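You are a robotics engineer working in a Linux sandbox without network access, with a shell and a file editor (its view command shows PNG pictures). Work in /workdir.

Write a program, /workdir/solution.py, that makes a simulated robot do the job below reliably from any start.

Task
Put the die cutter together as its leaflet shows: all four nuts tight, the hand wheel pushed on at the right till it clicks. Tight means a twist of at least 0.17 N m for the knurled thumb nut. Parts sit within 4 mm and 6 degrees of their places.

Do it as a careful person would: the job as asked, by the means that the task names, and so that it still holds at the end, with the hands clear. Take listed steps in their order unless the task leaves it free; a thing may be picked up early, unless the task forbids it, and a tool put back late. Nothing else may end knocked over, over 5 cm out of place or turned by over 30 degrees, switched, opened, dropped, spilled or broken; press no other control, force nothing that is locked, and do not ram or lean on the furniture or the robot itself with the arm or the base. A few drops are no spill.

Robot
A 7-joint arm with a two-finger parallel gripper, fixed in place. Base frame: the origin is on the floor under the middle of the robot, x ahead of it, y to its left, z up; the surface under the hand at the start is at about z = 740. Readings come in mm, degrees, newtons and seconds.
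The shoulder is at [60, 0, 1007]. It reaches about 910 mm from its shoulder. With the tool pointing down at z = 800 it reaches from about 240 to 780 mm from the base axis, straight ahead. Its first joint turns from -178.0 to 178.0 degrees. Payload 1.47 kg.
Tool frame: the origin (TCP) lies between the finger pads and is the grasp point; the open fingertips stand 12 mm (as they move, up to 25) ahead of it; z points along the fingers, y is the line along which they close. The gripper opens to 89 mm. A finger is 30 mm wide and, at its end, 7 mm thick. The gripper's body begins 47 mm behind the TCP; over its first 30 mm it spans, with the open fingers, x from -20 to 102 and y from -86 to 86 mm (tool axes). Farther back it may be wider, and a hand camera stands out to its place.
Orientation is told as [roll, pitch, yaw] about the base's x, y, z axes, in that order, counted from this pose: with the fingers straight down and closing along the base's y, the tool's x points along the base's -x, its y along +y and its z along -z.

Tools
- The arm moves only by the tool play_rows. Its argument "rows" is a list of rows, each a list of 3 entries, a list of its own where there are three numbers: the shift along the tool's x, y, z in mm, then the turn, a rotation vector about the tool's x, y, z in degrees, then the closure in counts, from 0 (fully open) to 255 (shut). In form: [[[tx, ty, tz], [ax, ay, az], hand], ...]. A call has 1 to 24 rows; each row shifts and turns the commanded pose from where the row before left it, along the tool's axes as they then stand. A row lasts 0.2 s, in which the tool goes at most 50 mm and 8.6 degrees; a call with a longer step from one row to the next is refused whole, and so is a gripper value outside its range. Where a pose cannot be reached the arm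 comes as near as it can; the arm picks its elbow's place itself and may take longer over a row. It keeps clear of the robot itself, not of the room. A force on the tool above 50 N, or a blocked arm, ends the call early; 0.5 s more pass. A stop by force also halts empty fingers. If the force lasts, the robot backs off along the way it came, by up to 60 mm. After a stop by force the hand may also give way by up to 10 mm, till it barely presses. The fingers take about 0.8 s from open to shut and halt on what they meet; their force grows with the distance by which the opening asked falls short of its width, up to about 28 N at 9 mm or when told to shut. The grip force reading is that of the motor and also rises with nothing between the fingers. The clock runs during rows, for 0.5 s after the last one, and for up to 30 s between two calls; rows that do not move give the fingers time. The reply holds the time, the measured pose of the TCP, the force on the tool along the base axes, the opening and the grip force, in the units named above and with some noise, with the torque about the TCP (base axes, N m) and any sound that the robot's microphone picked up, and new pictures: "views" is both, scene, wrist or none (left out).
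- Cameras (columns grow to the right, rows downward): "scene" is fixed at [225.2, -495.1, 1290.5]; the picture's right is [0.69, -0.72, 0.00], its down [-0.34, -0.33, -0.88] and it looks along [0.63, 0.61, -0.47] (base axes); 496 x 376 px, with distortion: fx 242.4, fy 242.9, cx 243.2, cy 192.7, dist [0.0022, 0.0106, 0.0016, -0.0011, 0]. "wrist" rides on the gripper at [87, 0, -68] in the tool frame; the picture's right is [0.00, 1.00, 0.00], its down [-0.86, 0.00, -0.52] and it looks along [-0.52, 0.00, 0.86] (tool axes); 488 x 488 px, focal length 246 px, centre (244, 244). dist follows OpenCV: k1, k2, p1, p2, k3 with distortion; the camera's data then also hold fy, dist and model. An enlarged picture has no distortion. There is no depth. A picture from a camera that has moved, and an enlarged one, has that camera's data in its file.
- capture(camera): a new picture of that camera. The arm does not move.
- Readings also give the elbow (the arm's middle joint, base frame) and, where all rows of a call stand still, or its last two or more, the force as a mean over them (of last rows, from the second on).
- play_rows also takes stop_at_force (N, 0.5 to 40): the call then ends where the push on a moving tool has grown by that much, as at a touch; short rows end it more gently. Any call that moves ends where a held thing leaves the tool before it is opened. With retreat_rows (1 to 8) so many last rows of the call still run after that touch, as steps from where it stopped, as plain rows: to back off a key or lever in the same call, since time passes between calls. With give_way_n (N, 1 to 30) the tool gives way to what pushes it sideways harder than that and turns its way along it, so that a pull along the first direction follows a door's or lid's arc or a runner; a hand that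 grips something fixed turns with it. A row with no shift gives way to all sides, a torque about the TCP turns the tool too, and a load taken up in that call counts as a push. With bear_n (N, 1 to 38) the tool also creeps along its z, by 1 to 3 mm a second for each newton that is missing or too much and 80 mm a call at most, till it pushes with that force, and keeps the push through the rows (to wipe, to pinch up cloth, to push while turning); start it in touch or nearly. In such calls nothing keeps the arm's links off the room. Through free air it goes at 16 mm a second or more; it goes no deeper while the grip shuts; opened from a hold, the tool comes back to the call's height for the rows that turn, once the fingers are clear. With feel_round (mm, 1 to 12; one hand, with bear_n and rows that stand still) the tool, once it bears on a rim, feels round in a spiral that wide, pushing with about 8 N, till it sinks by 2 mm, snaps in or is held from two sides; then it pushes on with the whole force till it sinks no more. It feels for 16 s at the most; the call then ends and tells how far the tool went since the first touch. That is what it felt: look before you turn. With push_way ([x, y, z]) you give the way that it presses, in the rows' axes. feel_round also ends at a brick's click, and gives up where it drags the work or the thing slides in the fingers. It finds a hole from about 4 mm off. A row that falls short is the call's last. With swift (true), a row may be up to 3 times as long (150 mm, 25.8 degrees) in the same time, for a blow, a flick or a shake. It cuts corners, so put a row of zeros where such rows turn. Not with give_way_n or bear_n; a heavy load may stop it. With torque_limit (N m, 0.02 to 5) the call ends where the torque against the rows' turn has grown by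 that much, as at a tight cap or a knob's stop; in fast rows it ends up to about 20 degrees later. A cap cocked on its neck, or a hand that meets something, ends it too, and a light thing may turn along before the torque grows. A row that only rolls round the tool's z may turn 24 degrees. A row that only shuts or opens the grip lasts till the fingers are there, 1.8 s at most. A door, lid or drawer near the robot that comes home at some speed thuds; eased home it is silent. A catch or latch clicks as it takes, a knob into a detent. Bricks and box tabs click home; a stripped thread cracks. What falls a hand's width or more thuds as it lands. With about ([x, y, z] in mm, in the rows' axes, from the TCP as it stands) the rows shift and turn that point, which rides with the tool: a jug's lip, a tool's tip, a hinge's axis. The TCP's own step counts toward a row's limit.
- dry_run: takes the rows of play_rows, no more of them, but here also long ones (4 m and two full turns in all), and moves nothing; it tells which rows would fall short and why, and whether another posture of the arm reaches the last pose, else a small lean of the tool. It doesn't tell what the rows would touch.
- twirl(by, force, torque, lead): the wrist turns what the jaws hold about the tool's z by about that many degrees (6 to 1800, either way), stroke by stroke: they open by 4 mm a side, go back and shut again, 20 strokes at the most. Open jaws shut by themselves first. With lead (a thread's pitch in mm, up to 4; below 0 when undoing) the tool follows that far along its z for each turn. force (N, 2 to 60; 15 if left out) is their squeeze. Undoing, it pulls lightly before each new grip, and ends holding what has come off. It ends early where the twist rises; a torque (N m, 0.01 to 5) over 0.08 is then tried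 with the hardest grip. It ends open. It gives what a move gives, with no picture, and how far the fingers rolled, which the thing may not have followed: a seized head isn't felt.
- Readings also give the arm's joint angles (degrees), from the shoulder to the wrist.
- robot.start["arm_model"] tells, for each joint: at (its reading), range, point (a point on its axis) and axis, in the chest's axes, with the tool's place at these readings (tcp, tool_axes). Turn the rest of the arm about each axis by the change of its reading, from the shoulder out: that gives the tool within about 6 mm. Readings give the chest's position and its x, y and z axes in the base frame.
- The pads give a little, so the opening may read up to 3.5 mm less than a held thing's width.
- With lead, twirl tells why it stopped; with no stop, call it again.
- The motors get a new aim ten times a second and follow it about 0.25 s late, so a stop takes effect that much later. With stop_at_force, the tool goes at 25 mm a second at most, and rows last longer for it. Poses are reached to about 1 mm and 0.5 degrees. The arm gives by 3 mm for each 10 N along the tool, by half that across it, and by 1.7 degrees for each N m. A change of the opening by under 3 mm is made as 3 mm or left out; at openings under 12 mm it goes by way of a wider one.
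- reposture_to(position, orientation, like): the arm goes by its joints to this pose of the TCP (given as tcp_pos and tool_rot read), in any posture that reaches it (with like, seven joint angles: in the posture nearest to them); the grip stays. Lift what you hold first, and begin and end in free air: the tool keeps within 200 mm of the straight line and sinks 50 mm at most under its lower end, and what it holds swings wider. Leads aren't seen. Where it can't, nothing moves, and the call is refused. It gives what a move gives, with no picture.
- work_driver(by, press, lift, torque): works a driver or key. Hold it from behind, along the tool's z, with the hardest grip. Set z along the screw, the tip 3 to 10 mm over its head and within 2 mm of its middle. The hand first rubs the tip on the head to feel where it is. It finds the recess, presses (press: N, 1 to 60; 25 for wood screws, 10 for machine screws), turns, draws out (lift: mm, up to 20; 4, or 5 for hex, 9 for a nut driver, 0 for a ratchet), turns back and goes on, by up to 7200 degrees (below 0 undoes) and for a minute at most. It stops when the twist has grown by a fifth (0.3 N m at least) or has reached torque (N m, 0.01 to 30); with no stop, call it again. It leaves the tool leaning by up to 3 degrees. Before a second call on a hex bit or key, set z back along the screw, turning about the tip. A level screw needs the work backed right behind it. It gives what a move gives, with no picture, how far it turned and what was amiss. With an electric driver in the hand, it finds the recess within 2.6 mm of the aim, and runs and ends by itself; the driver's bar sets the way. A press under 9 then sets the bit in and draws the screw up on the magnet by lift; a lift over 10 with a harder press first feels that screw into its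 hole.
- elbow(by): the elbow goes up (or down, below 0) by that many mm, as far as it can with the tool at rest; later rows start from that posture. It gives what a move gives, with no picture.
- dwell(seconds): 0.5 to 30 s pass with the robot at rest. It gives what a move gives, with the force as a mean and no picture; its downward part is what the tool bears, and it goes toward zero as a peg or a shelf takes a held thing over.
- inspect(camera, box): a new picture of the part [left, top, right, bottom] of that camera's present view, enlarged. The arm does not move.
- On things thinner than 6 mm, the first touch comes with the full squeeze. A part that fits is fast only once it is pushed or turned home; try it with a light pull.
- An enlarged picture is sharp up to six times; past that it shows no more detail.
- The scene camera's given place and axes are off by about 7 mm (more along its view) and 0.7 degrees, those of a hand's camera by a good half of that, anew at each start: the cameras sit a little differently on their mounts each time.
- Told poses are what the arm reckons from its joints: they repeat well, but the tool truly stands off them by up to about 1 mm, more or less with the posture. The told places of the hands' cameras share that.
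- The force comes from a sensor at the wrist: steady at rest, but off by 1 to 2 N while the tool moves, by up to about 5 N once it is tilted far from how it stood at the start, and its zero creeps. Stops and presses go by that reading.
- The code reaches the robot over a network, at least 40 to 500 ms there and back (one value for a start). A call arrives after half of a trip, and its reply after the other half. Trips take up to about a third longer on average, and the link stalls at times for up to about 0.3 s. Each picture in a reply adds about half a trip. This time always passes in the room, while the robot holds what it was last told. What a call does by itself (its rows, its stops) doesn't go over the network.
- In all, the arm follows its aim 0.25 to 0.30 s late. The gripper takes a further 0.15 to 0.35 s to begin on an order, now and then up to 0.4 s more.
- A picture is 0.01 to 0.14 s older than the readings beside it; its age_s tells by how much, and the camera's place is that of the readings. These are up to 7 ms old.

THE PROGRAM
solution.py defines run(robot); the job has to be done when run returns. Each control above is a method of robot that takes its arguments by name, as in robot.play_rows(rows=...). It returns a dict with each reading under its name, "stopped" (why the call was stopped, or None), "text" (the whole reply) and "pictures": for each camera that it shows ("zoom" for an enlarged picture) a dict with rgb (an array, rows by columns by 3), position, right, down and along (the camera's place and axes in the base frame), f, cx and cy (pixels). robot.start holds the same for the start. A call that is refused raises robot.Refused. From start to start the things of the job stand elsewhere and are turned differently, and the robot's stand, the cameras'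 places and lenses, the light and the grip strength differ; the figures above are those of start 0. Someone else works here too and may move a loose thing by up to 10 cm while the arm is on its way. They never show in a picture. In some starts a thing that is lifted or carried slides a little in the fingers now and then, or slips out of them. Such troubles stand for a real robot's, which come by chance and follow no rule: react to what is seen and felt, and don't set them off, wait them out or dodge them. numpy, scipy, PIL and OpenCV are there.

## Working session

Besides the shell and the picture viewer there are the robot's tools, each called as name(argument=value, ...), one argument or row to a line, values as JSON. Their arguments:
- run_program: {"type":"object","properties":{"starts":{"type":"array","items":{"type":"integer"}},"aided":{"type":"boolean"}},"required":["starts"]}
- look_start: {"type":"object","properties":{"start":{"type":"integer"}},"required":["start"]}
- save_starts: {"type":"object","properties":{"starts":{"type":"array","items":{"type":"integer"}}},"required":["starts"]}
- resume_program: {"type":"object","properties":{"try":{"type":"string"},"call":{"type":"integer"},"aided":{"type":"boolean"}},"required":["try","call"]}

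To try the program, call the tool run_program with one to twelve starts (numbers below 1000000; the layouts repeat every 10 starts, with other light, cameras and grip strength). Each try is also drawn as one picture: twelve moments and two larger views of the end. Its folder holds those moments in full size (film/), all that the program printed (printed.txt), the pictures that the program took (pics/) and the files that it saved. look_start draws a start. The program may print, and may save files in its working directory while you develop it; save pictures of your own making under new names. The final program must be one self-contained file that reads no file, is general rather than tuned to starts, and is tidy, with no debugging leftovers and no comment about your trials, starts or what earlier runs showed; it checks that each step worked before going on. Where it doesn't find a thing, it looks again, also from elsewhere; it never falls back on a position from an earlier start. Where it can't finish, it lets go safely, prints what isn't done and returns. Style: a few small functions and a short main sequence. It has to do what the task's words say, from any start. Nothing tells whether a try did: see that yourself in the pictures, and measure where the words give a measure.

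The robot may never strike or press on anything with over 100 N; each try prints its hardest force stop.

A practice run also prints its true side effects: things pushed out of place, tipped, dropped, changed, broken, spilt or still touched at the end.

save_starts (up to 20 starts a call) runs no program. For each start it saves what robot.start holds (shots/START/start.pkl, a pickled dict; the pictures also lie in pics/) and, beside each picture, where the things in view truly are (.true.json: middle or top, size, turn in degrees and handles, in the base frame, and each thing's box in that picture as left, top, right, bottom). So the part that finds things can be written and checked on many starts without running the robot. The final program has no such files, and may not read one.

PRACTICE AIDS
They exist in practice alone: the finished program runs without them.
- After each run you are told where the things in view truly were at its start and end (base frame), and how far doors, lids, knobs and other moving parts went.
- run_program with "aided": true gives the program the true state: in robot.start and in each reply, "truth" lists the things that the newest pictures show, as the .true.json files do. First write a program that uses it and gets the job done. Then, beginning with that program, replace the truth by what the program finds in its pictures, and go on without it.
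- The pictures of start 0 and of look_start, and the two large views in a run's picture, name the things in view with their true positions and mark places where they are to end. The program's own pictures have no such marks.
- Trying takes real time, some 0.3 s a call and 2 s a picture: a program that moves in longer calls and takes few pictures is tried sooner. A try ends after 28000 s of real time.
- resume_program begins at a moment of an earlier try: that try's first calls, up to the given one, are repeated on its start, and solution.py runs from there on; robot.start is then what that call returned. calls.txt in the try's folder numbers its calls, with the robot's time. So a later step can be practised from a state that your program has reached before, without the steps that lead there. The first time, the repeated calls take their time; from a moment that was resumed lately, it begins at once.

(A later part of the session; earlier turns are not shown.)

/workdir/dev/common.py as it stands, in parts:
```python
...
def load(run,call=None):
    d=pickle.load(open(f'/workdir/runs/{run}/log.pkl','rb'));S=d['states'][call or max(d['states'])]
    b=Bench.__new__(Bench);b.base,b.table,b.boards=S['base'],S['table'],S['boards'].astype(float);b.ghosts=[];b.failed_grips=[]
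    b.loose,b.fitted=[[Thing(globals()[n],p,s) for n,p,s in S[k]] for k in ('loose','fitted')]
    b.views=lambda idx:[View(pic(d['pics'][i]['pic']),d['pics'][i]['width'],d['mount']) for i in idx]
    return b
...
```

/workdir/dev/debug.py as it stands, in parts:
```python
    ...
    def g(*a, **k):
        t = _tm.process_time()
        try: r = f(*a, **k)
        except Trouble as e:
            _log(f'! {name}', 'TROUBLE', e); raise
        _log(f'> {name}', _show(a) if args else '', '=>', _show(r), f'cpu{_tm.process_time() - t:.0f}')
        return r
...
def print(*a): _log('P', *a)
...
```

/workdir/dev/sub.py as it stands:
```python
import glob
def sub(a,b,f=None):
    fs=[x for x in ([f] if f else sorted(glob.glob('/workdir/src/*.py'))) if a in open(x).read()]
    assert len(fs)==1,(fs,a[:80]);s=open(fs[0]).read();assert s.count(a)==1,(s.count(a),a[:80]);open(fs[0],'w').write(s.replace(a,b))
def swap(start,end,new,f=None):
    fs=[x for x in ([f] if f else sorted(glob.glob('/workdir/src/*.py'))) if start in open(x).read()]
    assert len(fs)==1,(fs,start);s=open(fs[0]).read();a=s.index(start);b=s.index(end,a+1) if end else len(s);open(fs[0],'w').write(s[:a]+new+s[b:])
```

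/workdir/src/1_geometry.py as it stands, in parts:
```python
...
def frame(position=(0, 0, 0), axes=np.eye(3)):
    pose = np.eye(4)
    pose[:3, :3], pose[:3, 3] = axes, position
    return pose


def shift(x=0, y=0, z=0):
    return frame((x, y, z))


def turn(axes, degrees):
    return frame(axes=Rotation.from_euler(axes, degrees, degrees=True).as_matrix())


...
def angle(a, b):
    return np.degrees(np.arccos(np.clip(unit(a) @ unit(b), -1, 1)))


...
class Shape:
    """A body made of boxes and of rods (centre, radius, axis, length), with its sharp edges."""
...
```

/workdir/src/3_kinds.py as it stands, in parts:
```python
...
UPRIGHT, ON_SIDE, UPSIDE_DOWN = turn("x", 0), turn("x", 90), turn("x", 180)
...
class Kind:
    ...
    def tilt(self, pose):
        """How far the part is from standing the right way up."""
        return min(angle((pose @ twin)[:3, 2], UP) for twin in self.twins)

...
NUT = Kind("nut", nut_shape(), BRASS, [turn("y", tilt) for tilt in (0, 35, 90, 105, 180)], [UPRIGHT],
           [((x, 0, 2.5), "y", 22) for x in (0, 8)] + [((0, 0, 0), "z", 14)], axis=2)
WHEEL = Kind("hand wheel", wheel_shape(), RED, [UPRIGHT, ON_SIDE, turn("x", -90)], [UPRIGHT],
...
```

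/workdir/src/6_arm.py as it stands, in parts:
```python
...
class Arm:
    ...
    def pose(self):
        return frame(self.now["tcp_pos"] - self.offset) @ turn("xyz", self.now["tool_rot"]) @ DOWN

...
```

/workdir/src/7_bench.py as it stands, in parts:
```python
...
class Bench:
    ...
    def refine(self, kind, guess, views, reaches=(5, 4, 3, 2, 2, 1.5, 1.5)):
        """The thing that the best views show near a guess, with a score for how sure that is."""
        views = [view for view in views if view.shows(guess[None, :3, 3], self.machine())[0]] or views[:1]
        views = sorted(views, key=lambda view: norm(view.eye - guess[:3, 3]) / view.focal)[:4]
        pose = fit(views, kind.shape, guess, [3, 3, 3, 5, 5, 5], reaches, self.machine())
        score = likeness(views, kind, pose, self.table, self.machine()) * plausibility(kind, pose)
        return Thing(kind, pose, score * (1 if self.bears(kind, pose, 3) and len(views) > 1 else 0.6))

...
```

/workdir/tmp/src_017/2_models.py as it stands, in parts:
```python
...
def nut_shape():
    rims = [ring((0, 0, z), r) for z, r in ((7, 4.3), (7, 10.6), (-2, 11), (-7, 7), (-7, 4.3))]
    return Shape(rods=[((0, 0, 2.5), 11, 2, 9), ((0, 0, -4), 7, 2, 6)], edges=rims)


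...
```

```bash
cd /workdir && python - <<'E'
import sys; sys.path.insert(0,'dev')
from sub import *
sub('''((7, 4.3), (7, 10.6), (-2, 11), (-7, 7), (-7, 4.3))]
    return Shape(rods=[((0, 0, 2.5), 11, 2, 9), ((0, 0, -4), 7, 2, 6)], edges=rims)''','''((7, 4.2), (7, 10.5), (6.3, 11.6), (-2, 11.5), (-7, 6.7), (-7, 3.1))]
    return Shape(rods=[((0, 0, 2.5), 11.25, 2, 9), ((0, 0, -4), 6.7, 2, 6)], edges=rims)''')
sub('"y", 22) for x in (0, 8)','"y", 22.5) for x in (0, 8)')
E
grep -h -B1 "stop_at_force': 20" runs/01[78]*/log.txt | grep -o " w [0-9.]*" | awk '{printf "%d\n",$2+0.5}' | sort -n | uniq -c | tr '\n' ';'; echo
cat > dev/t9.py <<'E'
exec(open('/workdir/dev/common.py').read())
D=[(load(f'018_start{r}',c),idx,T) for r,c,idx,T in pickle.load(open('tmp/nuts.pkl','rb'))]
def variants(kind,step):
    out=[UPRIGHT]
    for a in product(range(0,360,step),repeat=3):
        R=turn('xyz',a)
        if ((R@kind.twins)[:,:3,:3].reshape(-1,9)@np.array(out)[:,:3,:3].reshape(-1,9).T).max()<1+2*np.cos(np.radians(step*.8)): out.append(R)
    return out
rng=np.random.default_rng(0)
for step,reaches in ((45,(4,3,2,1.5,1,1,.7)),(30,(3,2,1.5,1,1,.7)),(45,(3,3,2,2,2,1.5,1.5,1,1,.7))):
  VS=variants(NUT,step);print(step,reaches,len(VS))
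  for b,idx,T0 in D:
    V=b.views(idx);t=time.time();g=shift(*T0[:3,3]+rng.normal(0,1,3))@frame(axes=Rotation.random(random_state=rng).as_matrix())
    T=sorted([b.refine(NUT,g@R,V,reaches) for R in VS],key=lambda t:-t.score)
    first=T[0]
    T=sorted([b.refine(NUT,t.pose,V,(2,1.5,1,1,.7)) for t in T[:6]],key=lambda t:-t.score)
    wrong=max([t.score for t in T if angle(t.pose[:3,2],T0[:3,2])>25],default=0)
    print('  ',round(NUT.tilt(T0)),f'first {first.score:.2f} {angle(first.pose[:3,2],T0[:3,2]):.0f} then {T[0].score:.2f} {angle(T[0].pose[:3,2],T0[:3,2]):.0f}deg {norm(T[0].place-T0[:3,3]):.1f}mm wrong {wrong:.2f} {time.time()-t:.0f}s',end=';\n' if 0 else ';')
  print()
E
python dev/t9.py
```

```text
      5 0;     22 12;    216 14;     39 22;     51 23;      1 24;     60 28;      1 39;      1 45;      2 51;     14 52;      4 53;     18 54;     44 58;      1 59;     78 76;
45 (4, 3, 2, 1.5, 1, 1, 0.7) 18
   89 first 0.42 92 then 0.43 92deg 3.2mm wrong 0.43 2s;   89 first 0.43 162 then 0.45 98deg 2.4mm wrong 0.45 2s;   31 first 0.79 1 then 0.80 1deg 0.8mm wrong 0.48 2s;   164 first 0.74 9 then 0.74 9deg 1.0mm wrong 0.68 2s;   89 first 0.71 3 then 0.72 3deg 0.2mm wrong 0.47 2s;   0 first 0.84 2 then 0.83 1deg 0.4mm wrong 0.47 2s;   177 first 0.46 95 then 0.48 95deg 1.7mm wrong 0.48 2s;   178 first 0.41 3 then 0.44 2deg 0.6mm wrong 0.34 1s;   2 first 0.78 6 then 0.82 3deg 0.6mm wrong 0.42 2s;   3 first 0.83 5 then 0.82 3deg 0.7mm wrong 0.53 2s;
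30 (3, 2, 1.5, 1, 1, 0.7) 50
   89 first 0.72 5 then 0.72 5deg 0.6mm wrong 0.45 4s;   89 first 0.55 4 then 0.74 1deg 0.2mm wrong 0.43 4s;   31 first 0.64 7 then 0.80 1deg 0.7mm wrong 0.52 4s;   164 first 0.72 10 then 0.75 9deg 1.1mm wrong 0.53 3s;   89 first 0.39 44 then 0.46 12deg 1.1mm wrong 0.41 4s;   0 first 0.81 1 then 0.81 1deg 0.3mm wrong 0.48 5s;   177 first 0.56 8 then 0.72 3deg 1.0mm wrong 0.47 5s;   178 first 0.43 3 then 0.45 3deg 0.6mm wrong 0.41 2s;   2 first 0.78 5 then 0.80 3deg 0.6mm wrong 0.45 3s;   3 first 0.66 8 then 0.80 6deg 0.9mm wrong 0.49 3s;
45 (3, 3, 2, 2, 2, 1.5, 1.5, 1, 1, 0.7) 18
   89 first 0.41 51 then 0.43 54deg 4.0mm wrong 0.43 2s;   89 first 0.43 104 then 0.44 106deg 4.4mm wrong 0.44 2s;   31 first 0.55 46 then 0.56 47deg 2.5mm wrong 0.56 2s;   164 first 0.75 10 then 0.76 9deg 1.1mm wrong 0.54 2s;   89 first 0.38 17 then 0.40 82deg 3.3mm wrong 0.40 3s;   0 first 0.80 2 then 0.82 1deg 0.3mm wrong 0.45 3s;   177 first 0.69 5 then 0.73 2deg 1.2mm wrong 0.49 3s;   178 first 0.31 13 then 0.39 7deg 2.1mm wrong 0.29 1s;   2 first 0.81 4 then 0.83 2deg 0.5mm wrong 0.44 2s;   3 first 0.78 7 then 0.80 4deg 0.9mm wrong 0.47 2s;
```

```bash
cd /workdir; wc -l src/*; cat src/1_geometry.py src/2_models.py src/3_kinds.py
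```

```text
  176 src/1_geometry.py
   72 src/2_models.py
   92 src/3_kinds.py
  111 src/4_vision.py
  115 src/5_search.py
  169 src/6_arm.py
  151 src/7_bench.py
  139 src/8_plan.py
  264 src/9_job.py
 1289 total
"""Puts the die cutter together as its leaflet shows.

Parts are found by matching wire models to the wrist camera's pictures. Poses are
4x4 matrices in the robot's base frame; lengths are in mm and angles in degrees.
"""
import re
from contextlib import suppress
from functools import cache
from itertools import islice, product

import cv2
import numpy as np
from numpy.linalg import inv, norm
from scipy import ndimage
from scipy.spatial import KDTree
from scipy.spatial.transform import Rotation

TABLE = 740.0
BOARD = 748.0
UP = np.array([0.0, 0.0, 1.0])
SIGNS = (1, -1)


class Trouble(Exception):
    """A step did not work."""


class Missing(Exception):
    """A thing is nowhere to be seen."""


# ------------------------------------------------------------------ geometry

def frame(position=(0, 0, 0), axes=np.eye(3)):
    pose = np.eye(4)
    pose[:3, :3], pose[:3, 3] = axes, position
    return pose


def shift(x=0, y=0, z=0):
    return frame((x, y, z))


def turn(axes, degrees):
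    return frame(axes=Rotation.from_euler(axes, degrees, degrees=True).as_matrix())


def nudge(change):
    """The pose for a shift and a rotation vector."""
    return frame(change[:3], Rotation.from_rotvec(change[3:], degrees=True).as_matrix())


def difference(a, b):
    """The shift and the rotation vector that lead from pose a to pose b, in a's axes."""
    step = inv(a) @ b
    return np.r_[step[:3, 3], Rotation.from_matrix(step[:3, :3]).as_rotvec(degrees=True)]


def apply(pose, points):
    return points @ pose[:3, :3].T + pose[:3, 3]


def unit(vectors):
    return vectors / np.maximum(norm(vectors, axis=-1, keepdims=True), 1e-9)


def angle(a, b):
    return np.degrees(np.arccos(np.clip(unit(a) @ unit(b), -1, 1)))


def swing(a, b):
    """The shortest rotation that takes direction a to direction b, as a vector."""
    return unit(np.cross(a, b)) * angle(a, b)


def spaced(low, high, step):
    return np.linspace(low, high, int(np.ceil((high - low) / step)) + 1)


def grid(*ticks):
    return np.stack(np.meshgrid(*ticks, indexing="ij"), -1).astype(float)


def line(a, b):
    """Rows of (point, direction) along a straight edge."""
    a, b = np.array(a, float), np.array(b, float)
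    count = max(1, int(norm(b - a) / 2.5))
    share = (np.arange(count)[:, None] + 0.5) / count
    return np.hstack([a + (b - a) * share, np.tile(unit(b - a), (count, 1))])


def ring(centre, radius, axis=2):
    """Rows of (point, direction) along a round edge."""
    t = np.linspace(0, 2 * np.pi, 12 + int(2 * radius), endpoint=False)[:, None]
    u, v = np.eye(3)[(axis + 1) % 3], np.eye(3)[(axis + 2) % 3]
    return np.hstack([centre + radius * (np.cos(t) * u + np.sin(t) * v), np.cos(t) * v - np.sin(t) * u])


def box(x, y, z):
    """Lowest and highest corner, from a range or a half width along each axis."""
    return np.array([sorted(r) if np.ndim(r) else (-r, r) for r in (x, y, z)], float).T


def box_edges(corners):
    points = np.array(list(product(*corners.T)))
    return np.vstack([line(points[i], points[i + k]) for i in range(8) for k in (1, 2, 4) if not i & k])


class Shape:
    """A body made of boxes and of rods (centre, radius, axis, length), with its sharp edges."""

    def __init__(self, boxes=(), rods=(), edges=()):
        self.boxes = boxes
        self.rods = [(np.array(centre, float), *rest) for centre, *rest in rods]
        self.edges = np.vstack([np.zeros((0, 6)), *edges])
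        self.bounds = self.skin(999).min(0) - 1, self.skin(999).max(0) + 1

    @cache
    def skin(self, step=4.0):
        """Points all over the surface."""
        points = []
        for low, high in self.boxes:
            cells = grid(*[spaced(a, b, step) for a, b in zip(low, high)]).reshape(-1, 3)
            points.append(cells[((cells == low) | (cells == high)).any(1)])
        for centre, radius, axis, length in self.rods:
            along = np.eye(3)[axis]
            points += [ring(centre + s * along, radius, axis)[:, :3] for s in spaced(-length / 2, length / 2, step)]
            points += [ring(centre + s * along * length / 2, r, axis)[:, :3]
                       for s in SIGNS for r in np.arange(radius - step, 0, -step)]
        return np.vstack(points)

    def distance(self, points):
        """How far each point lies outside the body (below 0: inside)."""
        columns = np.ascontiguousarray(points.T)
        excess = [np.abs(columns - (low + high)[:, None] / 2) - (high - low)[:, None] / 2 for low, high in self.boxes]
        for centre, radius, axis, length in self.rods:
            local = columns - centre[:, None]
            excess.append(np.array([np.hypot(*np.delete(local, axis, 0)) - radius, np.abs(local[axis]) - length / 2]))
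        return np.min([norm(np.maximum(e, 0), axis=0) + np.minimum(e.max(0), 0) for e in excess], 0)

    def hides(self, points, eye, grow):
        """Which points the body, grown by that much, hides from the eye."""
        start = np.ascontiguousarray(points.T)
        ray = eye[:, None] - start + 1e-9

        def crosses(low, high, enter=0, leave=1):
            a, b = (low[:, None] - grow - start) / ray, (high[:, None] + grow - start) / ray
            return np.maximum(np.minimum(a, b).max(0), enter) < np.minimum(np.maximum(a, b).min(0), leave)

        hidden = np.zeros(len(points), bool)
        if not crosses(*self.bounds).any():
            return hidden
        for low, high in self.boxes:
            hidden |= crosses(low, high)
        for centre, radius, axis, length in self.rods:
            half, across = np.where(np.arange(3) == axis, length / 2, radius), np.arange(3) != axis
            offset, way = (start - centre[:, None])[across], ray[across]
            square, dot = (way * way).sum(0), (offset * way).sum(0)
            root = np.sqrt(np.maximum(dot * dot - square * ((offset * offset).sum(0) - (radius + grow) ** 2), 0))
            hidden |= crosses(centre - half, centre + half, np.maximum((-dot - root) / square, 0),
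                              np.minimum((-dot + root) / square, 1))
        return hidden

    def outline(self, eye):
        """The edges and contours that show from the eye, as rows of (point, direction)."""
        rows = [self.edges]
        for centre, radius, axis, length in self.rods:
            along = np.eye(3)[axis]
            out = (eye - centre) * (1 - along)
            cos = radius / max(norm(out), radius)
            for s in SIGNS:
                side = centre + radius * (cos * unit(out) + s * np.sqrt(1 - cos * cos) * np.cross(along, unit(out)))
                rows.append(line(side - along * length / 2, side + along * length / 2))
        rows = np.vstack(rows)
        return rows[~self.hides(rows[:, :3], eye, -0.2)]


# ------------------------------------------------------------------ the hand and the parts

def fingertip(width):
    """How far the fingertips stand ahead of the TCP at this opening."""
    return np.sqrt(55 ** 2 - (width / 2 - 9) ** 2) - 30


@cache
def fingers_shape(width):
    h, tip = width / 2, fingertip(width)
    return Shape([box(x, (s * h, s * (h + thickness)), (tip - back, tip - front)) for s in SIGNS
                  for x, thickness, front, back in ((15, 7, 0, 44), (10, 14, 5, 44), (10, 18, 25, 44), (18, 26, 44, 56))])


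@cache
def hand_shape(width):
    body = [box(20, 61 + width * 0.285, (-90, fingertip(width) - 56)), box(26, 54, (-62, -47)), box(38, 54, (-250, -62))]
    camera = [box((38, 110), 15, (-105, -74)), box((75, 110), 15, (-105, -60)), box((-60, -35), 30, (-115, -75))]
    return Shape(fingers_shape(width).boxes + body + camera)


def base_shape():
    slabs = [box(74.5, 64.6, (0, 10.8))] + [box((s * 38.5, s * 71.3), 29.4, (0, 66.2)) for s in SIGNS]
    rims = [edges[edges[:, 2] == slab[1, 2]] for slab, edges in zip(slabs, map(box_edges, slabs))]
    studs = [((x, y, 66), 2.85, 2, 110) for x, y in STUDS] + [((x, y, STUD_TOP - 1), 2.0, 2, 2) for x, y in STUDS]
    return Shape(slabs, studs, rims + [ring((x, y, STUD_TOP), 2.0) for x, y in STUDS])


def bar_shape(height, notch=0.0):
    """A cap or, with a notch for a shaft, a bearing block."""
    top = height / 2
    rim = box_edges(box(38, 7, top))
    holes = [ring((x, 0, z), 3.65) for x in (27, -27) for z in (top, -top)]
    if not notch:
        return Shape([box(38, 7, top)], edges=[rim, *holes])
    arcs = np.vstack([ring((0, y, top - notch + 5.2), 5.2, 1) for y in (7, -7)])
    lips = [line((x, 7, top), (x, -7, top)) for x in (7, -7)]
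    boxes = [box(38, 7, (-top, top - notch))] + [box((s * 6, s * 38), 7, top) for s in SIGNS]
    return Shape(boxes, edges=[rim[(np.abs(rim[:, 0]) > 7) | (rim[:, 2] < top)], *holes, *lips,
                               arcs[arcs[:, 2] < top - notch + 6]])


def roller_shape(right, left):
    ends = [ring((0, y, 0), r, 1) for y, r in ((31.7, 13.85), (-31.7, 13.85), (left, 4.55), (-right, 4.55))]
    return Shape(rods=[((0, 0, 0), 14, 1, 63.6), ((0, (left - right) / 2, 0), 4.7, 1, left + right)], edges=ends)


def plate_shape():
    return Shape([box(70, 29, 3)], edges=[box_edges(box(70, 29, 3))])


def bridge_shape():
    deck, handle = box(38, 52, (-13.5, -8.5)), box(25, 6, (-8.5, 13.5))
    holes = [ring((x, y, z), 3.65) for x, y in STUDS for z in (-13.5, -8.5)]
    return Shape([deck, handle], edges=[box_edges(deck), box_edges(handle), *holes])


def nut_shape():
    rims = [ring((0, 0, z), r) for z, r in ((7, 4.2), (7, 10.5), (6.3, 11.6), (-2, 11.5), (-7, 6.7), (-7, 3.1))]
    return Shape(rods=[((0, 0, 2.5), 11.25, 2, 9), ((0, 0, -4), 6.7, 2, 6)], edges=rims)


def wheel_shape():
    rims = [ring((0, y, 0), r, 1) for y, r in ((7.6, 26.85), (7.7, 5.4), (-7.6, 26.85), (-7.7, 22.3))]
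    return Shape(rods=[((0, 0, 0), 27, 1, 15.4)], edges=rims)


STUDS = [(27, 41), (-27, -41), (27, -41), (-27, 41)]
STUD_TOP = 123.2
BASE = base_shape()

# Ranges of redness, blueness and lightness against the table top (see tints).
TEAL = (-2.0, -0.11), (-2.0, 0.05), (-3.0, 0.25)
RED = (0.35, 2.0), (0.1, 3.0), (-3.0, 0.1)
BRASS = (-0.13, 0.45), (-1.0, -0.12), (-2.0, 0.5)
BLACK = (-0.14, 0.14), (-0.15, 0.2), (-4.0, -1.0)
PALE = (-0.14, 0.14), (-0.15, 0.17), (-1.15, 0.5)
BLUE = (-0.3, -0.06), (-0.2, 0.05), (-0.8, 0.5)
WOOD = (0.13, 0.33), (-0.1, 0.1), (-1.5, 0.3)
PAINTS = [TEAL, RED, BRASS, BLACK, PALE, BLUE, WOOD]

UPRIGHT, ON_SIDE, UPSIDE_DOWN = turn("x", 0), turn("x", 90), turn("x", 180)
HALF_TURN = [turn("z", 0), turn("z", 180)]
FLIPS = HALF_TURN + [turn("x", 180), turn("y", 180)]


class Kind:
    """What is known of a part: its looks, how it can lie, and where fingers can take it.

    A pinch is (middle, axis of the closing line, width); the first is the one to fit the part with.
    Rests are the ways it lies on a table. Twins are the turns that leave it looking the same.
    """

    def __init__(self, name, shape, paint, rests, twins, pinches, axis=None, leans=(0,)):
        self.name, self.shape, self.paint, self.rests = name, shape, paint, rests
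        self.pinches, self.axis, self.leans = pinches, axis, leans
        spins = [0] if axis is None else range(0, 360, 15)
        self.twins = [twin @ turn("xyz"[axis or 0], spin) for twin in twins for spin in spins]

    def tilt(self, pose):
        """How far the part is from standing the right way up."""
        return min(angle((pose @ twin)[:3, 2], UP) for twin in self.twins)

    def period(self, rest):
        """The least turn about the vertical after which the part, lying so, looks the same."""
        return next(yaw for yaw in (15, 180, 360)
                    if any(np.allclose(turn("z", yaw) @ rest, rest @ twin) for twin in self.twins))

    def lying(self, rest, level):
        """The pose that a rest gives on a surface at that level."""
        return shift(z=level - self.lowest(rest)) @ rest

    def lowest(self, pose):
        return apply(pose, self.shape.skin())[:, 2].min()

    def tumbles(self):
        """All the ways the part may be tilted, about 20 degrees apart."""
        rests = [UPRIGHT]
        for angles in product((0, 90, *range(10, 360, 10)), (90, 180, *range(10, 180, 10))):
            rest = turn("zx", angles)
            if ((rest @ self.twins)[:, 2] @ np.array(rests)[:, 2].T).max() < np.cos(np.radians(17)):
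                rests.append(rest)
        return rests


def block(name, height, paint):
    top = height / 2
    return Kind(name, bar_shape(height, notch=10.5), paint, [UPRIGHT, ON_SIDE, UPSIDE_DOWN], HALF_TURN,
                [((0, 0, top - 5), "y", 14), ((0, 0, top - 10), "x", 76), ((0, 0, 0), "x", 76)]
                + [((x, 0, z), "y", 14) for x in (0, 26) for z in (top - 8, 8 - top)]
                + [((x, 0, 0), "z", height) for x in (0, 24)])


def roller(name, right, left, paint, twins):
    return Kind(name, roller_shape(right, left), paint, [UPRIGHT], twins,
                [((0, y, 0), "x", 28) for y in (0, 22, -22)], axis=1)


TALL = block("tall block", 46, TEAL)
SHORT = block("short block", 37, PALE)
DRIVE = roller("drive roller", 64.3, 48.6, BLACK, [UPRIGHT])
STEEL = roller("steel roller", 49, 49, PALE, HALF_TURN)
CAP = Kind("cap", bar_shape(12), RED, [UPRIGHT, ON_SIDE], FLIPS,
           [((0, 0, 1.5), "y", 14), ((0, 0, 0), "x", 76), ((26, 0, 0), "y", 14)]
           + [((x, 0, 0), "z", 12) for x in (0, 26)])
PLATE = Kind("cutting plate", plate_shape(), BLUE, [UPRIGHT], FLIPS,
             [((x, 0, 0), "y", 58) for x in (0, 35, 58)] + [((x, 19, 0), "z", 6) for x in (0, 55)],
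             leans=(0, 4, -4, 6, -6))
BRIDGE = Kind("bridge", bridge_shape(), TEAL, [UPRIGHT], HALF_TURN,
              [((0, 0, 4), "y", 12), ((0, 0, 4), "x", 50), ((0, 0, -11), "x", 76), ((0, 35, -11), "x", 76),
               ((0, 42, -11), "z", 5), ((29, 25, -11), "z", 5)])
NUT = Kind("nut", nut_shape(), BRASS, [turn("y", tilt) for tilt in (0, 35, 90, 105, 180)], [UPRIGHT],
           [((x, 0, 2.5), "y", 22.5) for x in (0, 8)] + [((0, 0, 0), "z", 14)], axis=2)
WHEEL = Kind("hand wheel", wheel_shape(), RED, [UPRIGHT, ON_SIDE, turn("x", -90)], [UPRIGHT],
             [((0, y, 0), "x", 54) for y in (-7, 0)] + [((0, 0, 18), "y", 15.4)], axis=1, leans=(20, -20))

# The leaflet's steps: each part with its place on the base.
STEPS = ([(TALL, shift(0, y, 35)) for y in (41, -41)] + [(DRIVE, shift(z=52.5)), (PLATE, shift(z=69.3))]
         + [(SHORT, shift(0, y, 76.5)) for y in (41, -41)] + [(STEEL, shift(z=89.5))]
         + [(CAP, shift(0, y, 101)) for y in (41, -41)] + [(BRIDGE, shift(z=120.5))]
         + [(NUT, shift(x, y, 126)) for x, y in STUDS] + [(WHEEL, shift(0, -58.5, 52.5))])
THREAD = 7.0  # how far a nut runs down from where it is set on
```

```bash
cd /workdir; cat src/4_vision.py src/5_search.py src/6_arm.py
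```

```text
# ------------------------------------------------------------------ seeing

CAMERA = frame((86.7, 0, -67.55)) @ turn("y", -31.16) @ turn("z", 90)


class View:
    """A picture of the wrist camera, with the hand that stands in it."""

    def __init__(self, picture, width, mount):
        axes = Rotation.from_matrix(np.column_stack([picture[k] for k in ("right", "down", "along")]))
        self.told = frame(picture["position"], axes.as_matrix())
        self.camera = self.told @ mount
        self.focal, self.centre = picture["f"], np.array([picture["cx"], picture["cy"]]) - 0.5
        self.image = cv2.GaussianBlur(np.ascontiguousarray(picture["rgb"], np.uint8), (0, 0), 0.8)
        self.fingers = fingers_shape(round(width)), self.told @ inv(CAMERA)

    @property
    def eye(self):
        return self.camera[:3, 3]

    def project(self, points):
        local = self.camera[:3, :3].T @ points.reshape(-1, 3).T - (self.eye @ self.camera[:3, :3])[:, None]
        pixels = self.centre[:, None] + self.focal * local[:2] / np.maximum(local[2], 1)
        return np.stack(pixels, -1).reshape(*points.shape[:-1], 2)

    def colours(self, points):
        """The colours at a two-dimensional array of points."""
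        return cv2.remap(self.image, self.project(points).astype(np.float32), None, cv2.INTER_LINEAR,
                         borderMode=cv2.BORDER_REPLICATE).astype(np.float32)

    def shows(self, points, others=()):
        """Which points are in the picture and behind neither the hand nor the other things."""
        pixels = self.project(points)
        shown = ((pixels > 3) & (pixels < np.array(self.image.shape[1::-1]) - 4)).all(1)
        shown &= pixels[:, 1] < self.centre[1] + 0.76 * self.focal
        for shape, pose in self.fingers, *others:
            back = inv(pose)
            shown[shown] = ~shape.hides(apply(back, points[shown]), apply(back, self.eye), 0.7)
        return shown


def find_edges(view, shape, pose, reach, others):
    """For points of a shape's outline: their normals, the offset to the edge seen, its clearness."""
    rows = shape.outline(apply(inv(pose), view.eye))
    points, ways = apply(pose, rows[:, :3]), rows[:, 3:] @ pose[:3, :3].T
    normals = np.cross(ways, unit(points - view.eye))
    keep = view.shows(points, others) & (norm(normals, axis=1) > 0.2)
    points, ways, normals = points[keep], ways[keep], unit(normals[keep])
    if not len(points):
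        return points, normals, np.zeros(0), np.zeros(0)
    step = 0.7 * norm(points.mean(0) - view.eye) / view.focal
    offsets = np.arange(-int(reach / step) - 3, int(reach / step) + 4) * step
    across = points[:, None] + normals[:, None] * offsets[:, None]
    profile = sum(view.colours(across + ways[:, None] * k * step) for k in (-3, -1.5, 0, 1.5, 3)) / 5
    slope = np.sqrt(np.square(profile[:, 2:] - profile[:, :-2]) @ np.ones(3)) / (profile[:, 1:-1] @ np.ones(3) / 3 + 40)
    before, middle, after = slope[:, :-2], slope[:, 1:-1], slope[:, 2:]
    merit = ((middle >= before) & (middle > after)) * np.sqrt(middle) * np.exp(-(offsets[2:-2] / reach) ** 2)
    best = np.arange(len(points)), merit.argmax(1)
    a, b, c = before[best], middle[best], after[best]
    offset = offsets[2:-2][best[1]] + step * np.clip((a - c) / np.minimum(2 * (a - 2 * b + c), -1e-9), -0.5, 0.5)
    return points, normals, offset, np.clip((b - 0.02) / 0.05, 0, 1) * (merit[best] > 0)


def pull(pose, points, normals):
    """How far the points move along their normals for a small nudge of the pose."""
    return np.hstack([normals @ pose[:3, :3], np.radians(np.cross(points - pose[:3, 3], normals)) @ pose[:3, :3]])


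def fit(views, shape, guess, spread, reaches=(4, 3, 2, 1.5, 1, 1), others=()):
    """The pose whose outline lies best on the edges seen; spread tells how far off the guess may be."""
    pose, firmness = guess, 1 / np.square(spread)
    for reach in reaches:
        points, normals, offset, clearness = map(np.concatenate, zip(*[
            find_edges(view, shape, pose, reach, others) for view in views]))
        slopes = pull(pose, points, normals)
        weighted = slopes.T * clearness / (1 + (2.5 * offset / reach) ** 2)
        pose = pose @ nudge(np.linalg.solve(weighted @ slopes + np.diag(firmness),
                                            weighted @ offset + firmness * difference(pose, guess)))
    return pose


def support(views, shape, pose, others=()):
    """The share of the outline that lies on an edge; edges of a rare direction count for more."""
    hits, total = 0, 3
    for view in views:
        _, normals, offset, clearness = find_edges(view, shape, pose, 1.5, others)
        slack = 0.4 + 0.5 * norm(pose[:3, 3] - view.eye) / view.focal
        bins = np.round(np.arctan2(*(normals @ view.camera[:3, :2]).T) / np.pi * 8).astype(int) % 8
        weights = np.bincount(bins)[bins] ** -0.4
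        hits, total = hits + weights @ (clearness * (np.abs(offset) < slack)), total + weights.sum()
    return hits / total


def calibrate(views, base):
    """The base's pose and the camera's true place on its mount, from views of the base."""
    mount = np.eye(4)
    firmness = np.diag([0, 0, 1e6, 1e6, 1e6, 0, 0.05, 0.05, 0.05, 1, 1, 1])
    for reach in (12, 12, 10, 10, 8, 8, 6, 5, 4, 3, 3, 2, 2, 1.5, 1.5, 1, 1):
        normal, push = firmness.copy(), np.zeros(12)
        for view in views:
            points, normals, offset, clearness = find_edges(view, BASE, base, reach, ())
            slopes = np.hstack([pull(base, points, normals), -pull(view.camera, points, normals)])
            weighted = slopes.T * clearness / (1 + (2.5 * offset / reach) ** 2)
            normal, push = normal + weighted @ slopes, push + weighted @ offset
        change = np.linalg.solve(normal, push)
        base, mount = base @ nudge(change[:6]), mount @ nudge(change[6:])
        for view in views:
            view.camera = view.told @ mount
    return base, mount


def tints(colours, table):
    """Redness, blueness and lightness of colours, measured against the colour of the table."""
    red, green, blue = np.moveaxis(np.log((colours + 8) / (table + 8)), -1, 0)
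    return red - green, blue - green + 1.3 * (red - green), green


def painted(tint, paint):
    return np.all([(low < value) & (value < high) for value, (low, high) in zip(tint, paint)], 0)


def edge_layers(image):
    """For eight directions, how clearly a sharp edge runs that way near each pixel."""
    light = np.log(image + 30)
    fine, coarse = cv2.GaussianBlur(light, (0, 0), 0.6), cv2.GaussianBlur(light, (0, 0), 2.5)
    dx, dy = np.gradient(fine - 0.9 * coarse, axis=(0, 1))
    wave = np.sum((dx + 1j * dy) ** 2, 2)
    clear = np.clip((np.sqrt(np.abs(wave)) - 0.012) / 0.03, 0, 1)
    layers = [clear * np.maximum(-np.cos(np.angle(wave) - k * np.pi / 4), 0) ** 2 for k in range(8)]
    layers = cv2.blur(np.dstack(layers).astype(np.float32), (4, 4))
    return 1.5 * layers - 0.8 * layers.mean(2, keepdims=True)


class Relief:
    """Edges and paints of several views, laid over each other level by level on a 2 mm grid."""

    def __init__(self, views, low, high, table, others):
        self.cells = grid(*[np.arange(a - 80, b + 80, 2) for a, b in zip(low, high)])
        self.sheets, self.levels = [], {}
        for view in views:
            radius = 1.3 * (view.eye[2] - TABLE)
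            first = np.maximum(self.cells[0, 0], view.eye[:2] - radius)
            last = np.minimum(self.cells[-1, -1], view.eye[:2] + radius)
            if (last - first).min() < 20:
                continue
            points = grid(*map(np.arange, first, last), [760])[:, :, 0]
            image, points = view.colours(points), points[::2, ::2]
            shown = view.shows(points.reshape(-1, 3), others).reshape(points.shape[:2])
            shown = ndimage.binary_erosion(shown & (norm(points[..., :2] - view.eye[:2], axis=2) < radius))
            tint = tints(image[::2, ::2], table)
            layers = np.dstack([edge_layers(image)[::2, ::2], *[painted(tint, p) for p in PAINTS], shown])
            self.sheets.append((view.eye, first, ((layers * 120 + 60) * shown[..., None]).round().astype(np.uint8)))

    def level(self, z):
        """The layers of all views, averaged on the plane at height z; 60 stands for 0 and 180 for 1."""
        z = 4 * round(z / 4)
        if z not in self.levels:
            total = np.zeros((*self.cells.shape[:2], 9 + len(PAINTS)), np.uint16)
            for eye, first, layers in self.sheets:
                where = (eye[:2] + (self.cells - eye[:2]) * (eye[2] - 760) / (eye[2] - z) - first) / 2
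                total += cv2.remap(layers, where[..., ::-1].astype(np.float32), None, cv2.INTER_LINEAR)
            count = total[..., -1] / 180 + 0.3
            self.levels[z] = [((total[..., k] + 18) / count).round().astype(np.uint8) for k in range(8 + len(PAINTS))]
        return self.levels[z]

    def painted(self, paint, z):
        """The share of the views that show that paint on the plane at height z."""
        return self.level(z)[8 + PAINTS.index(paint)] / 120 - 0.5

    def mean(self, points, layer):
        """The mean of a layer at those points, for every shift of the points over the grid."""
        rows, columns = np.array(self.cells.shape[:2]) - 80
        total = np.zeros((rows, columns), np.float32)
        for (i, j), z in zip(np.round(points[:, :2] / 2).astype(int).clip(-40, 40) + 40, points[:, 2]):
            cv2.accumulate(self.level(z)[layer][i:i + rows, j:j + columns], total)
        return total / (120 * len(points)) - 0.5

    def match(self, kind, pose, levels):
        """How well a part in that pose fits, for each of those lifts and every shift over the grid."""
        rows = kind.shape.outline(apply(inv(pose), 1e5 * UP))
        ways = rows[:, 3:] @ pose[:3, :3].T
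        flat = np.flatnonzero(np.abs(ways[:, 2]) < 0.8)
        flat = flat[::1 + len(flat) // 90]
        bins = np.round(np.arctan2(ways[flat, 1], ways[flat, 0]) / np.pi * 8).astype(int) % 8
        weights = (np.bincount(bins) ** 0.6).astype(np.float32)
        points, inside = apply(pose, rows[flat, :3]), apply(pose, body_points(kind)[:15])
        edges = [sum(weights[k] * self.mean(points[bins == k] + z * UP, k) for k in set(bins)) for z in levels]
        paint = [self.mean(inside + z * UP, 8 + PAINTS.index(kind.paint)) for z in levels]
        return edges * np.sqrt(np.maximum(paint, 0)) / weights.sum()

    def guesses(self, kind, rests, levels):
        """Likely poses for a kind of part, the likeliest first."""
        found = []
        for rest in rests:
            poses = [turn("z", yaw) @ kind.lying(rest, 0) for yaw in range(0, kind.period(rest), 9)]
            best, choice, weight = 0, 0, plausibility(kind, rest)
            for k, pose in enumerate(poses):
                score = self.match(kind, pose, levels)
                best, choice = np.maximum(score, best), np.where(score > best, k, choice)
            for n, i, j in np.argwhere((best == ndimage.maximum_filter(best, (1, 7, 7))) & (best > 0.07)):
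                pose = shift(*self.cells[i + 40, j + 40], levels[n]) @ poses[choice[n, i, j]]
                found.append((best[n, i, j] * weight, pose))
        return [pose for _, pose in sorted(found, key=lambda entry: -entry[0])]


def plausibility(kind, pose):
    """Parts mostly stand the right way up."""
    return 1.0 if kind.tilt(pose) < 20 else 0.93


@cache
def body_points(kind):
    """Some points just inside the part."""
    skin = kind.shape.skin()
    points = grid(*map(spaced, skin.min(0) + 2, skin.max(0) - 2, [3] * 3)).reshape(-1, 3)
    return np.random.default_rng(0).permutation(points[kind.shape.distance(points) < -1.5])[:60]


def likeness(views, kind, pose, table, others):
    """From 0 to 1: how well edges and paint bear out that the part lies there."""
    points = apply(pose, body_points(kind))
    paint = np.concatenate([painted(tints(view.colours(points[None])[0], table), kind.paint)[view.shows(points, others)]
                            for view in views])
    return support(views, kind.shape, pose, others) * min(1, 2 * paint.sum() / (len(paint) + 1))


# ------------------------------------------------------------------ moving

SHOULDER = np.array([60.0, 0.0, 1007.0])
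DOWN = turn("y", 180)
OVER_STUDS = 884.0  # how high a load is carried
OVER_ALL = 910.0  # how high the empty fingers go, to clear a part that has fallen on the cutter


def azimuth(position):
    return np.degrees(np.arctan2(position[1] - SHOULDER[1], position[0] - SHOULDER[0]))


def polar(bearing, radius, z):
    return np.r_[SHOULDER[:2], z] + radius * turn("z", bearing)[:3, 0]


def tool_pose(position, yaw, lean=(0, 0, 0)):
    """The tool pointing down, turned by yaw and then leant by a rotation vector."""
    return nudge(np.r_[position, lean]) @ turn("z", yaw) @ DOWN


def tool_numbers(pose):
    """Position, yaw and lean of a tool pose, with a yaw that the last joint reaches without a jump."""
    lean = swing(-UP, pose[:3, 2])
    level = nudge(np.r_[0, 0, 0, -lean]) @ pose @ DOWN
    bearing = azimuth(pose[:3, 3])
    return np.r_[pose[:3, 3], (np.degrees(np.arctan2(level[1, 0], level[0, 0])) - bearing) % 360 + bearing, lean]


def overreach(pose):
    """By how much the wrist would have to stand too far from the shoulder."""
    way = SHOULDER - apply(pose, -247 * UP)
    along = way @ pose[:3, 2]
    return np.hypot(along, norm(way - along * pose[:3, 2]) - 76) - 636


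def within_reach(pose):
    """The pose, drawn in toward the robot as far as needed."""
    while overreach(pose) > 0:
        pose = shift(*2 * unit(SHOULDER[:2] - pose[:2, 3])) @ pose
    return pose


def reachable(pose):
    numbers = tool_numbers(pose)
    return (abs(numbers[3] - azimuth(numbers) - 180) < 160 - 0.7 * norm(numbers[4:]) and norm(numbers[4:]) < 62
            and overreach(pose) < 0 and overreach(shift(z=50) @ pose) < 0
            and norm(apply(pose, -247 * UP)[:2] - SHOULDER[:2]) > 220)


class Arm:
    """The robot, told in tool poses, with its camera and its load (a thing in the tool's frame)."""

    def __init__(self, robot):
        self.robot, self.now = robot, robot.start
        self.closure, self.offset, self.mount = 0, np.zeros(3), np.eye(4)
        self.load, self.clicked = None, False

    @property
    def pose(self):
        return frame(self.now["tcp_pos"] - self.offset) @ turn("xyz", self.now["tool_rot"]) @ DOWN

    @property
    def width(self):
        return self.now["width"]

    def call(self, control, **arguments):
        try:
            return getattr(self.robot, control)(**arguments)
        except self.robot.Refused as refusal:
            raise Trouble(f"the robot refused: {refusal}") from None

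    def act(self, control, **arguments):
        """Runs a control that moves the arm; tells why it was stopped, if it was."""
        self.now = self.call(control, **arguments)
        stopped = self.now["stopped"] or ""
        self.clicked |= bool(re.search("heard:.*(snap|click)", self.now["text"]))
        if self.load and ("left the tool" in stopped or self.width < 2):
            name, self.load = self.load.kind.name, None
            raise Trouble(f"the {name} slipped out of the fingers")
        return stopped

    def play(self, steps, **options):
        """Runs steps of (shift, turn); tells why they were stopped, if they were."""
        rows = [[list(map(float, step[:3])), list(map(float, step[3:])), self.closure] for step in steps]
        for first in range(0, len(rows), 24):
            stopped = self.act("play_rows", rows=rows[first:first + 24], views="none", **options)
            if stopped:
                return stopped

    def rest(self, rows=2):
        self.play(np.zeros((rows, 6)))

    def open_to(self, width):
        self.closure = int(np.clip(np.interp(width, (0, 8, 19, 40, 68, 88.8), (255, 230, 200, 140, 60, 0)), 0, 255))
        self.rest(1)

    def glide(self, goal, stride=40, **options):
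        """Goes straight to a pose, so many mm a row; tells why it was stopped, if it was."""
        start, end = tool_numbers(self.pose), tool_numbers(goal)
        count = int(max(norm((end - start)[:3]) / stride, norm((end - start)[3:]) / 7.5)) + 1
        path = [self.pose] + [within_reach(tool_pose(n[:3], n[3], n[4:])) for n in np.linspace(start, end, count + 1)[1:]]
        return self.play([difference(a, b) for a, b in zip(path, path[1:])], **options)

    def move(self, goal, stride=40):
        """Goes to a pose through free air."""
        stopped = self.glide(goal, stride)
        if stopped:
            raise Trouble(f"a move was stopped: {stopped}")
        if norm(self.pose[:3, 3] - within_reach(goal)[:3, 3]) > 15:
            raise Trouble("the arm did not get where it was sent")

    def settle(self, goal):
        """Goes to a pose that is near, and once more if it ends far off."""
        for _ in range(3):
            if np.abs(difference(self.pose, goal)).max() < 0.8:
                return
            self.move(goal, 10)

    def hang(self, pose):
        """How far hand and load reach below the TCP in that pose."""
        points = hand_shape(round(self.width)).skin(999)
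        if self.load:
            points = np.vstack([points, apply(self.load.pose, self.load.kind.shape.skin())])
        return -(points @ pose[2, :3]).min()

    def travel(self, goal):
        """Goes to a pose over everything on the table, and slowly with a load."""
        floor, stride = (OVER_STUDS, 20) if self.load else (OVER_ALL, 40)
        height = floor + max(self.hang(self.pose), self.hang(goal))
        if self.pose[2, 3] < height - 3:
            self.move(shift(z=height - self.pose[2, 3]) @ self.pose, stride)
        bearing = azimuth(self.pose[:3, 3])
        if not self.load and abs(self.now["joint angles"][0] - bearing) > 30:
            yaw = tool_numbers(self.pose)[3]
            self.glide(tool_pose(polar(bearing, 400, 1000), yaw))
            self.reposture(bearing, yaw)
        if goal[2, 3] < height - 3:
            self.move(shift(z=height - goal[2, 3]) @ goal, stride)
        self.move(goal, stride)

    def reposture(self, bearing, yaw):
        """Stands the hand high over the table with the elbow straight up; it drifts aside in long moves."""
        self.act("reposture_to", position=polar(bearing, 400, 1000).tolist(), orientation=[0, 0, float(yaw)],
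                 like=np.array([bearing, 0, 0, 110, 0, 70, 180 - yaw + bearing], float).tolist())

    def look(self, centre=None, size=0):
        """A view of all that is before the camera, or an enlarged one of so many mm round a point."""
        self.rest(1)
        if centre is None:
            picture = self.call("capture", camera="wrist")["pictures"]["wrist"]
        else:
            local = apply(inv(self.pose @ CAMERA @ self.mount), centre)
            half = np.clip(123 * size / max(local[2], 1), 41, 244)
            middle = np.clip(244 + 246 * local[:2] / local[2], half, 488 - half)
            corners = np.r_[middle - half, middle + half].tolist()
            picture = self.call("inspect", camera="wrist", box=corners)["pictures"]["zoom"]
        view = View(picture, self.width, self.mount)
        self.offset = self.now["tcp_pos"] - (view.told @ inv(CAMERA))[:3, 3]
        return view

    def look_from(self, pose, centre=None, size=0):
        """Goes to a pose with the empty hand and looks, with the fingers out of the way."""
        self.travel(pose)
        if self.closure:
            self.open_to(89)
        return self.look(centre, size)
```

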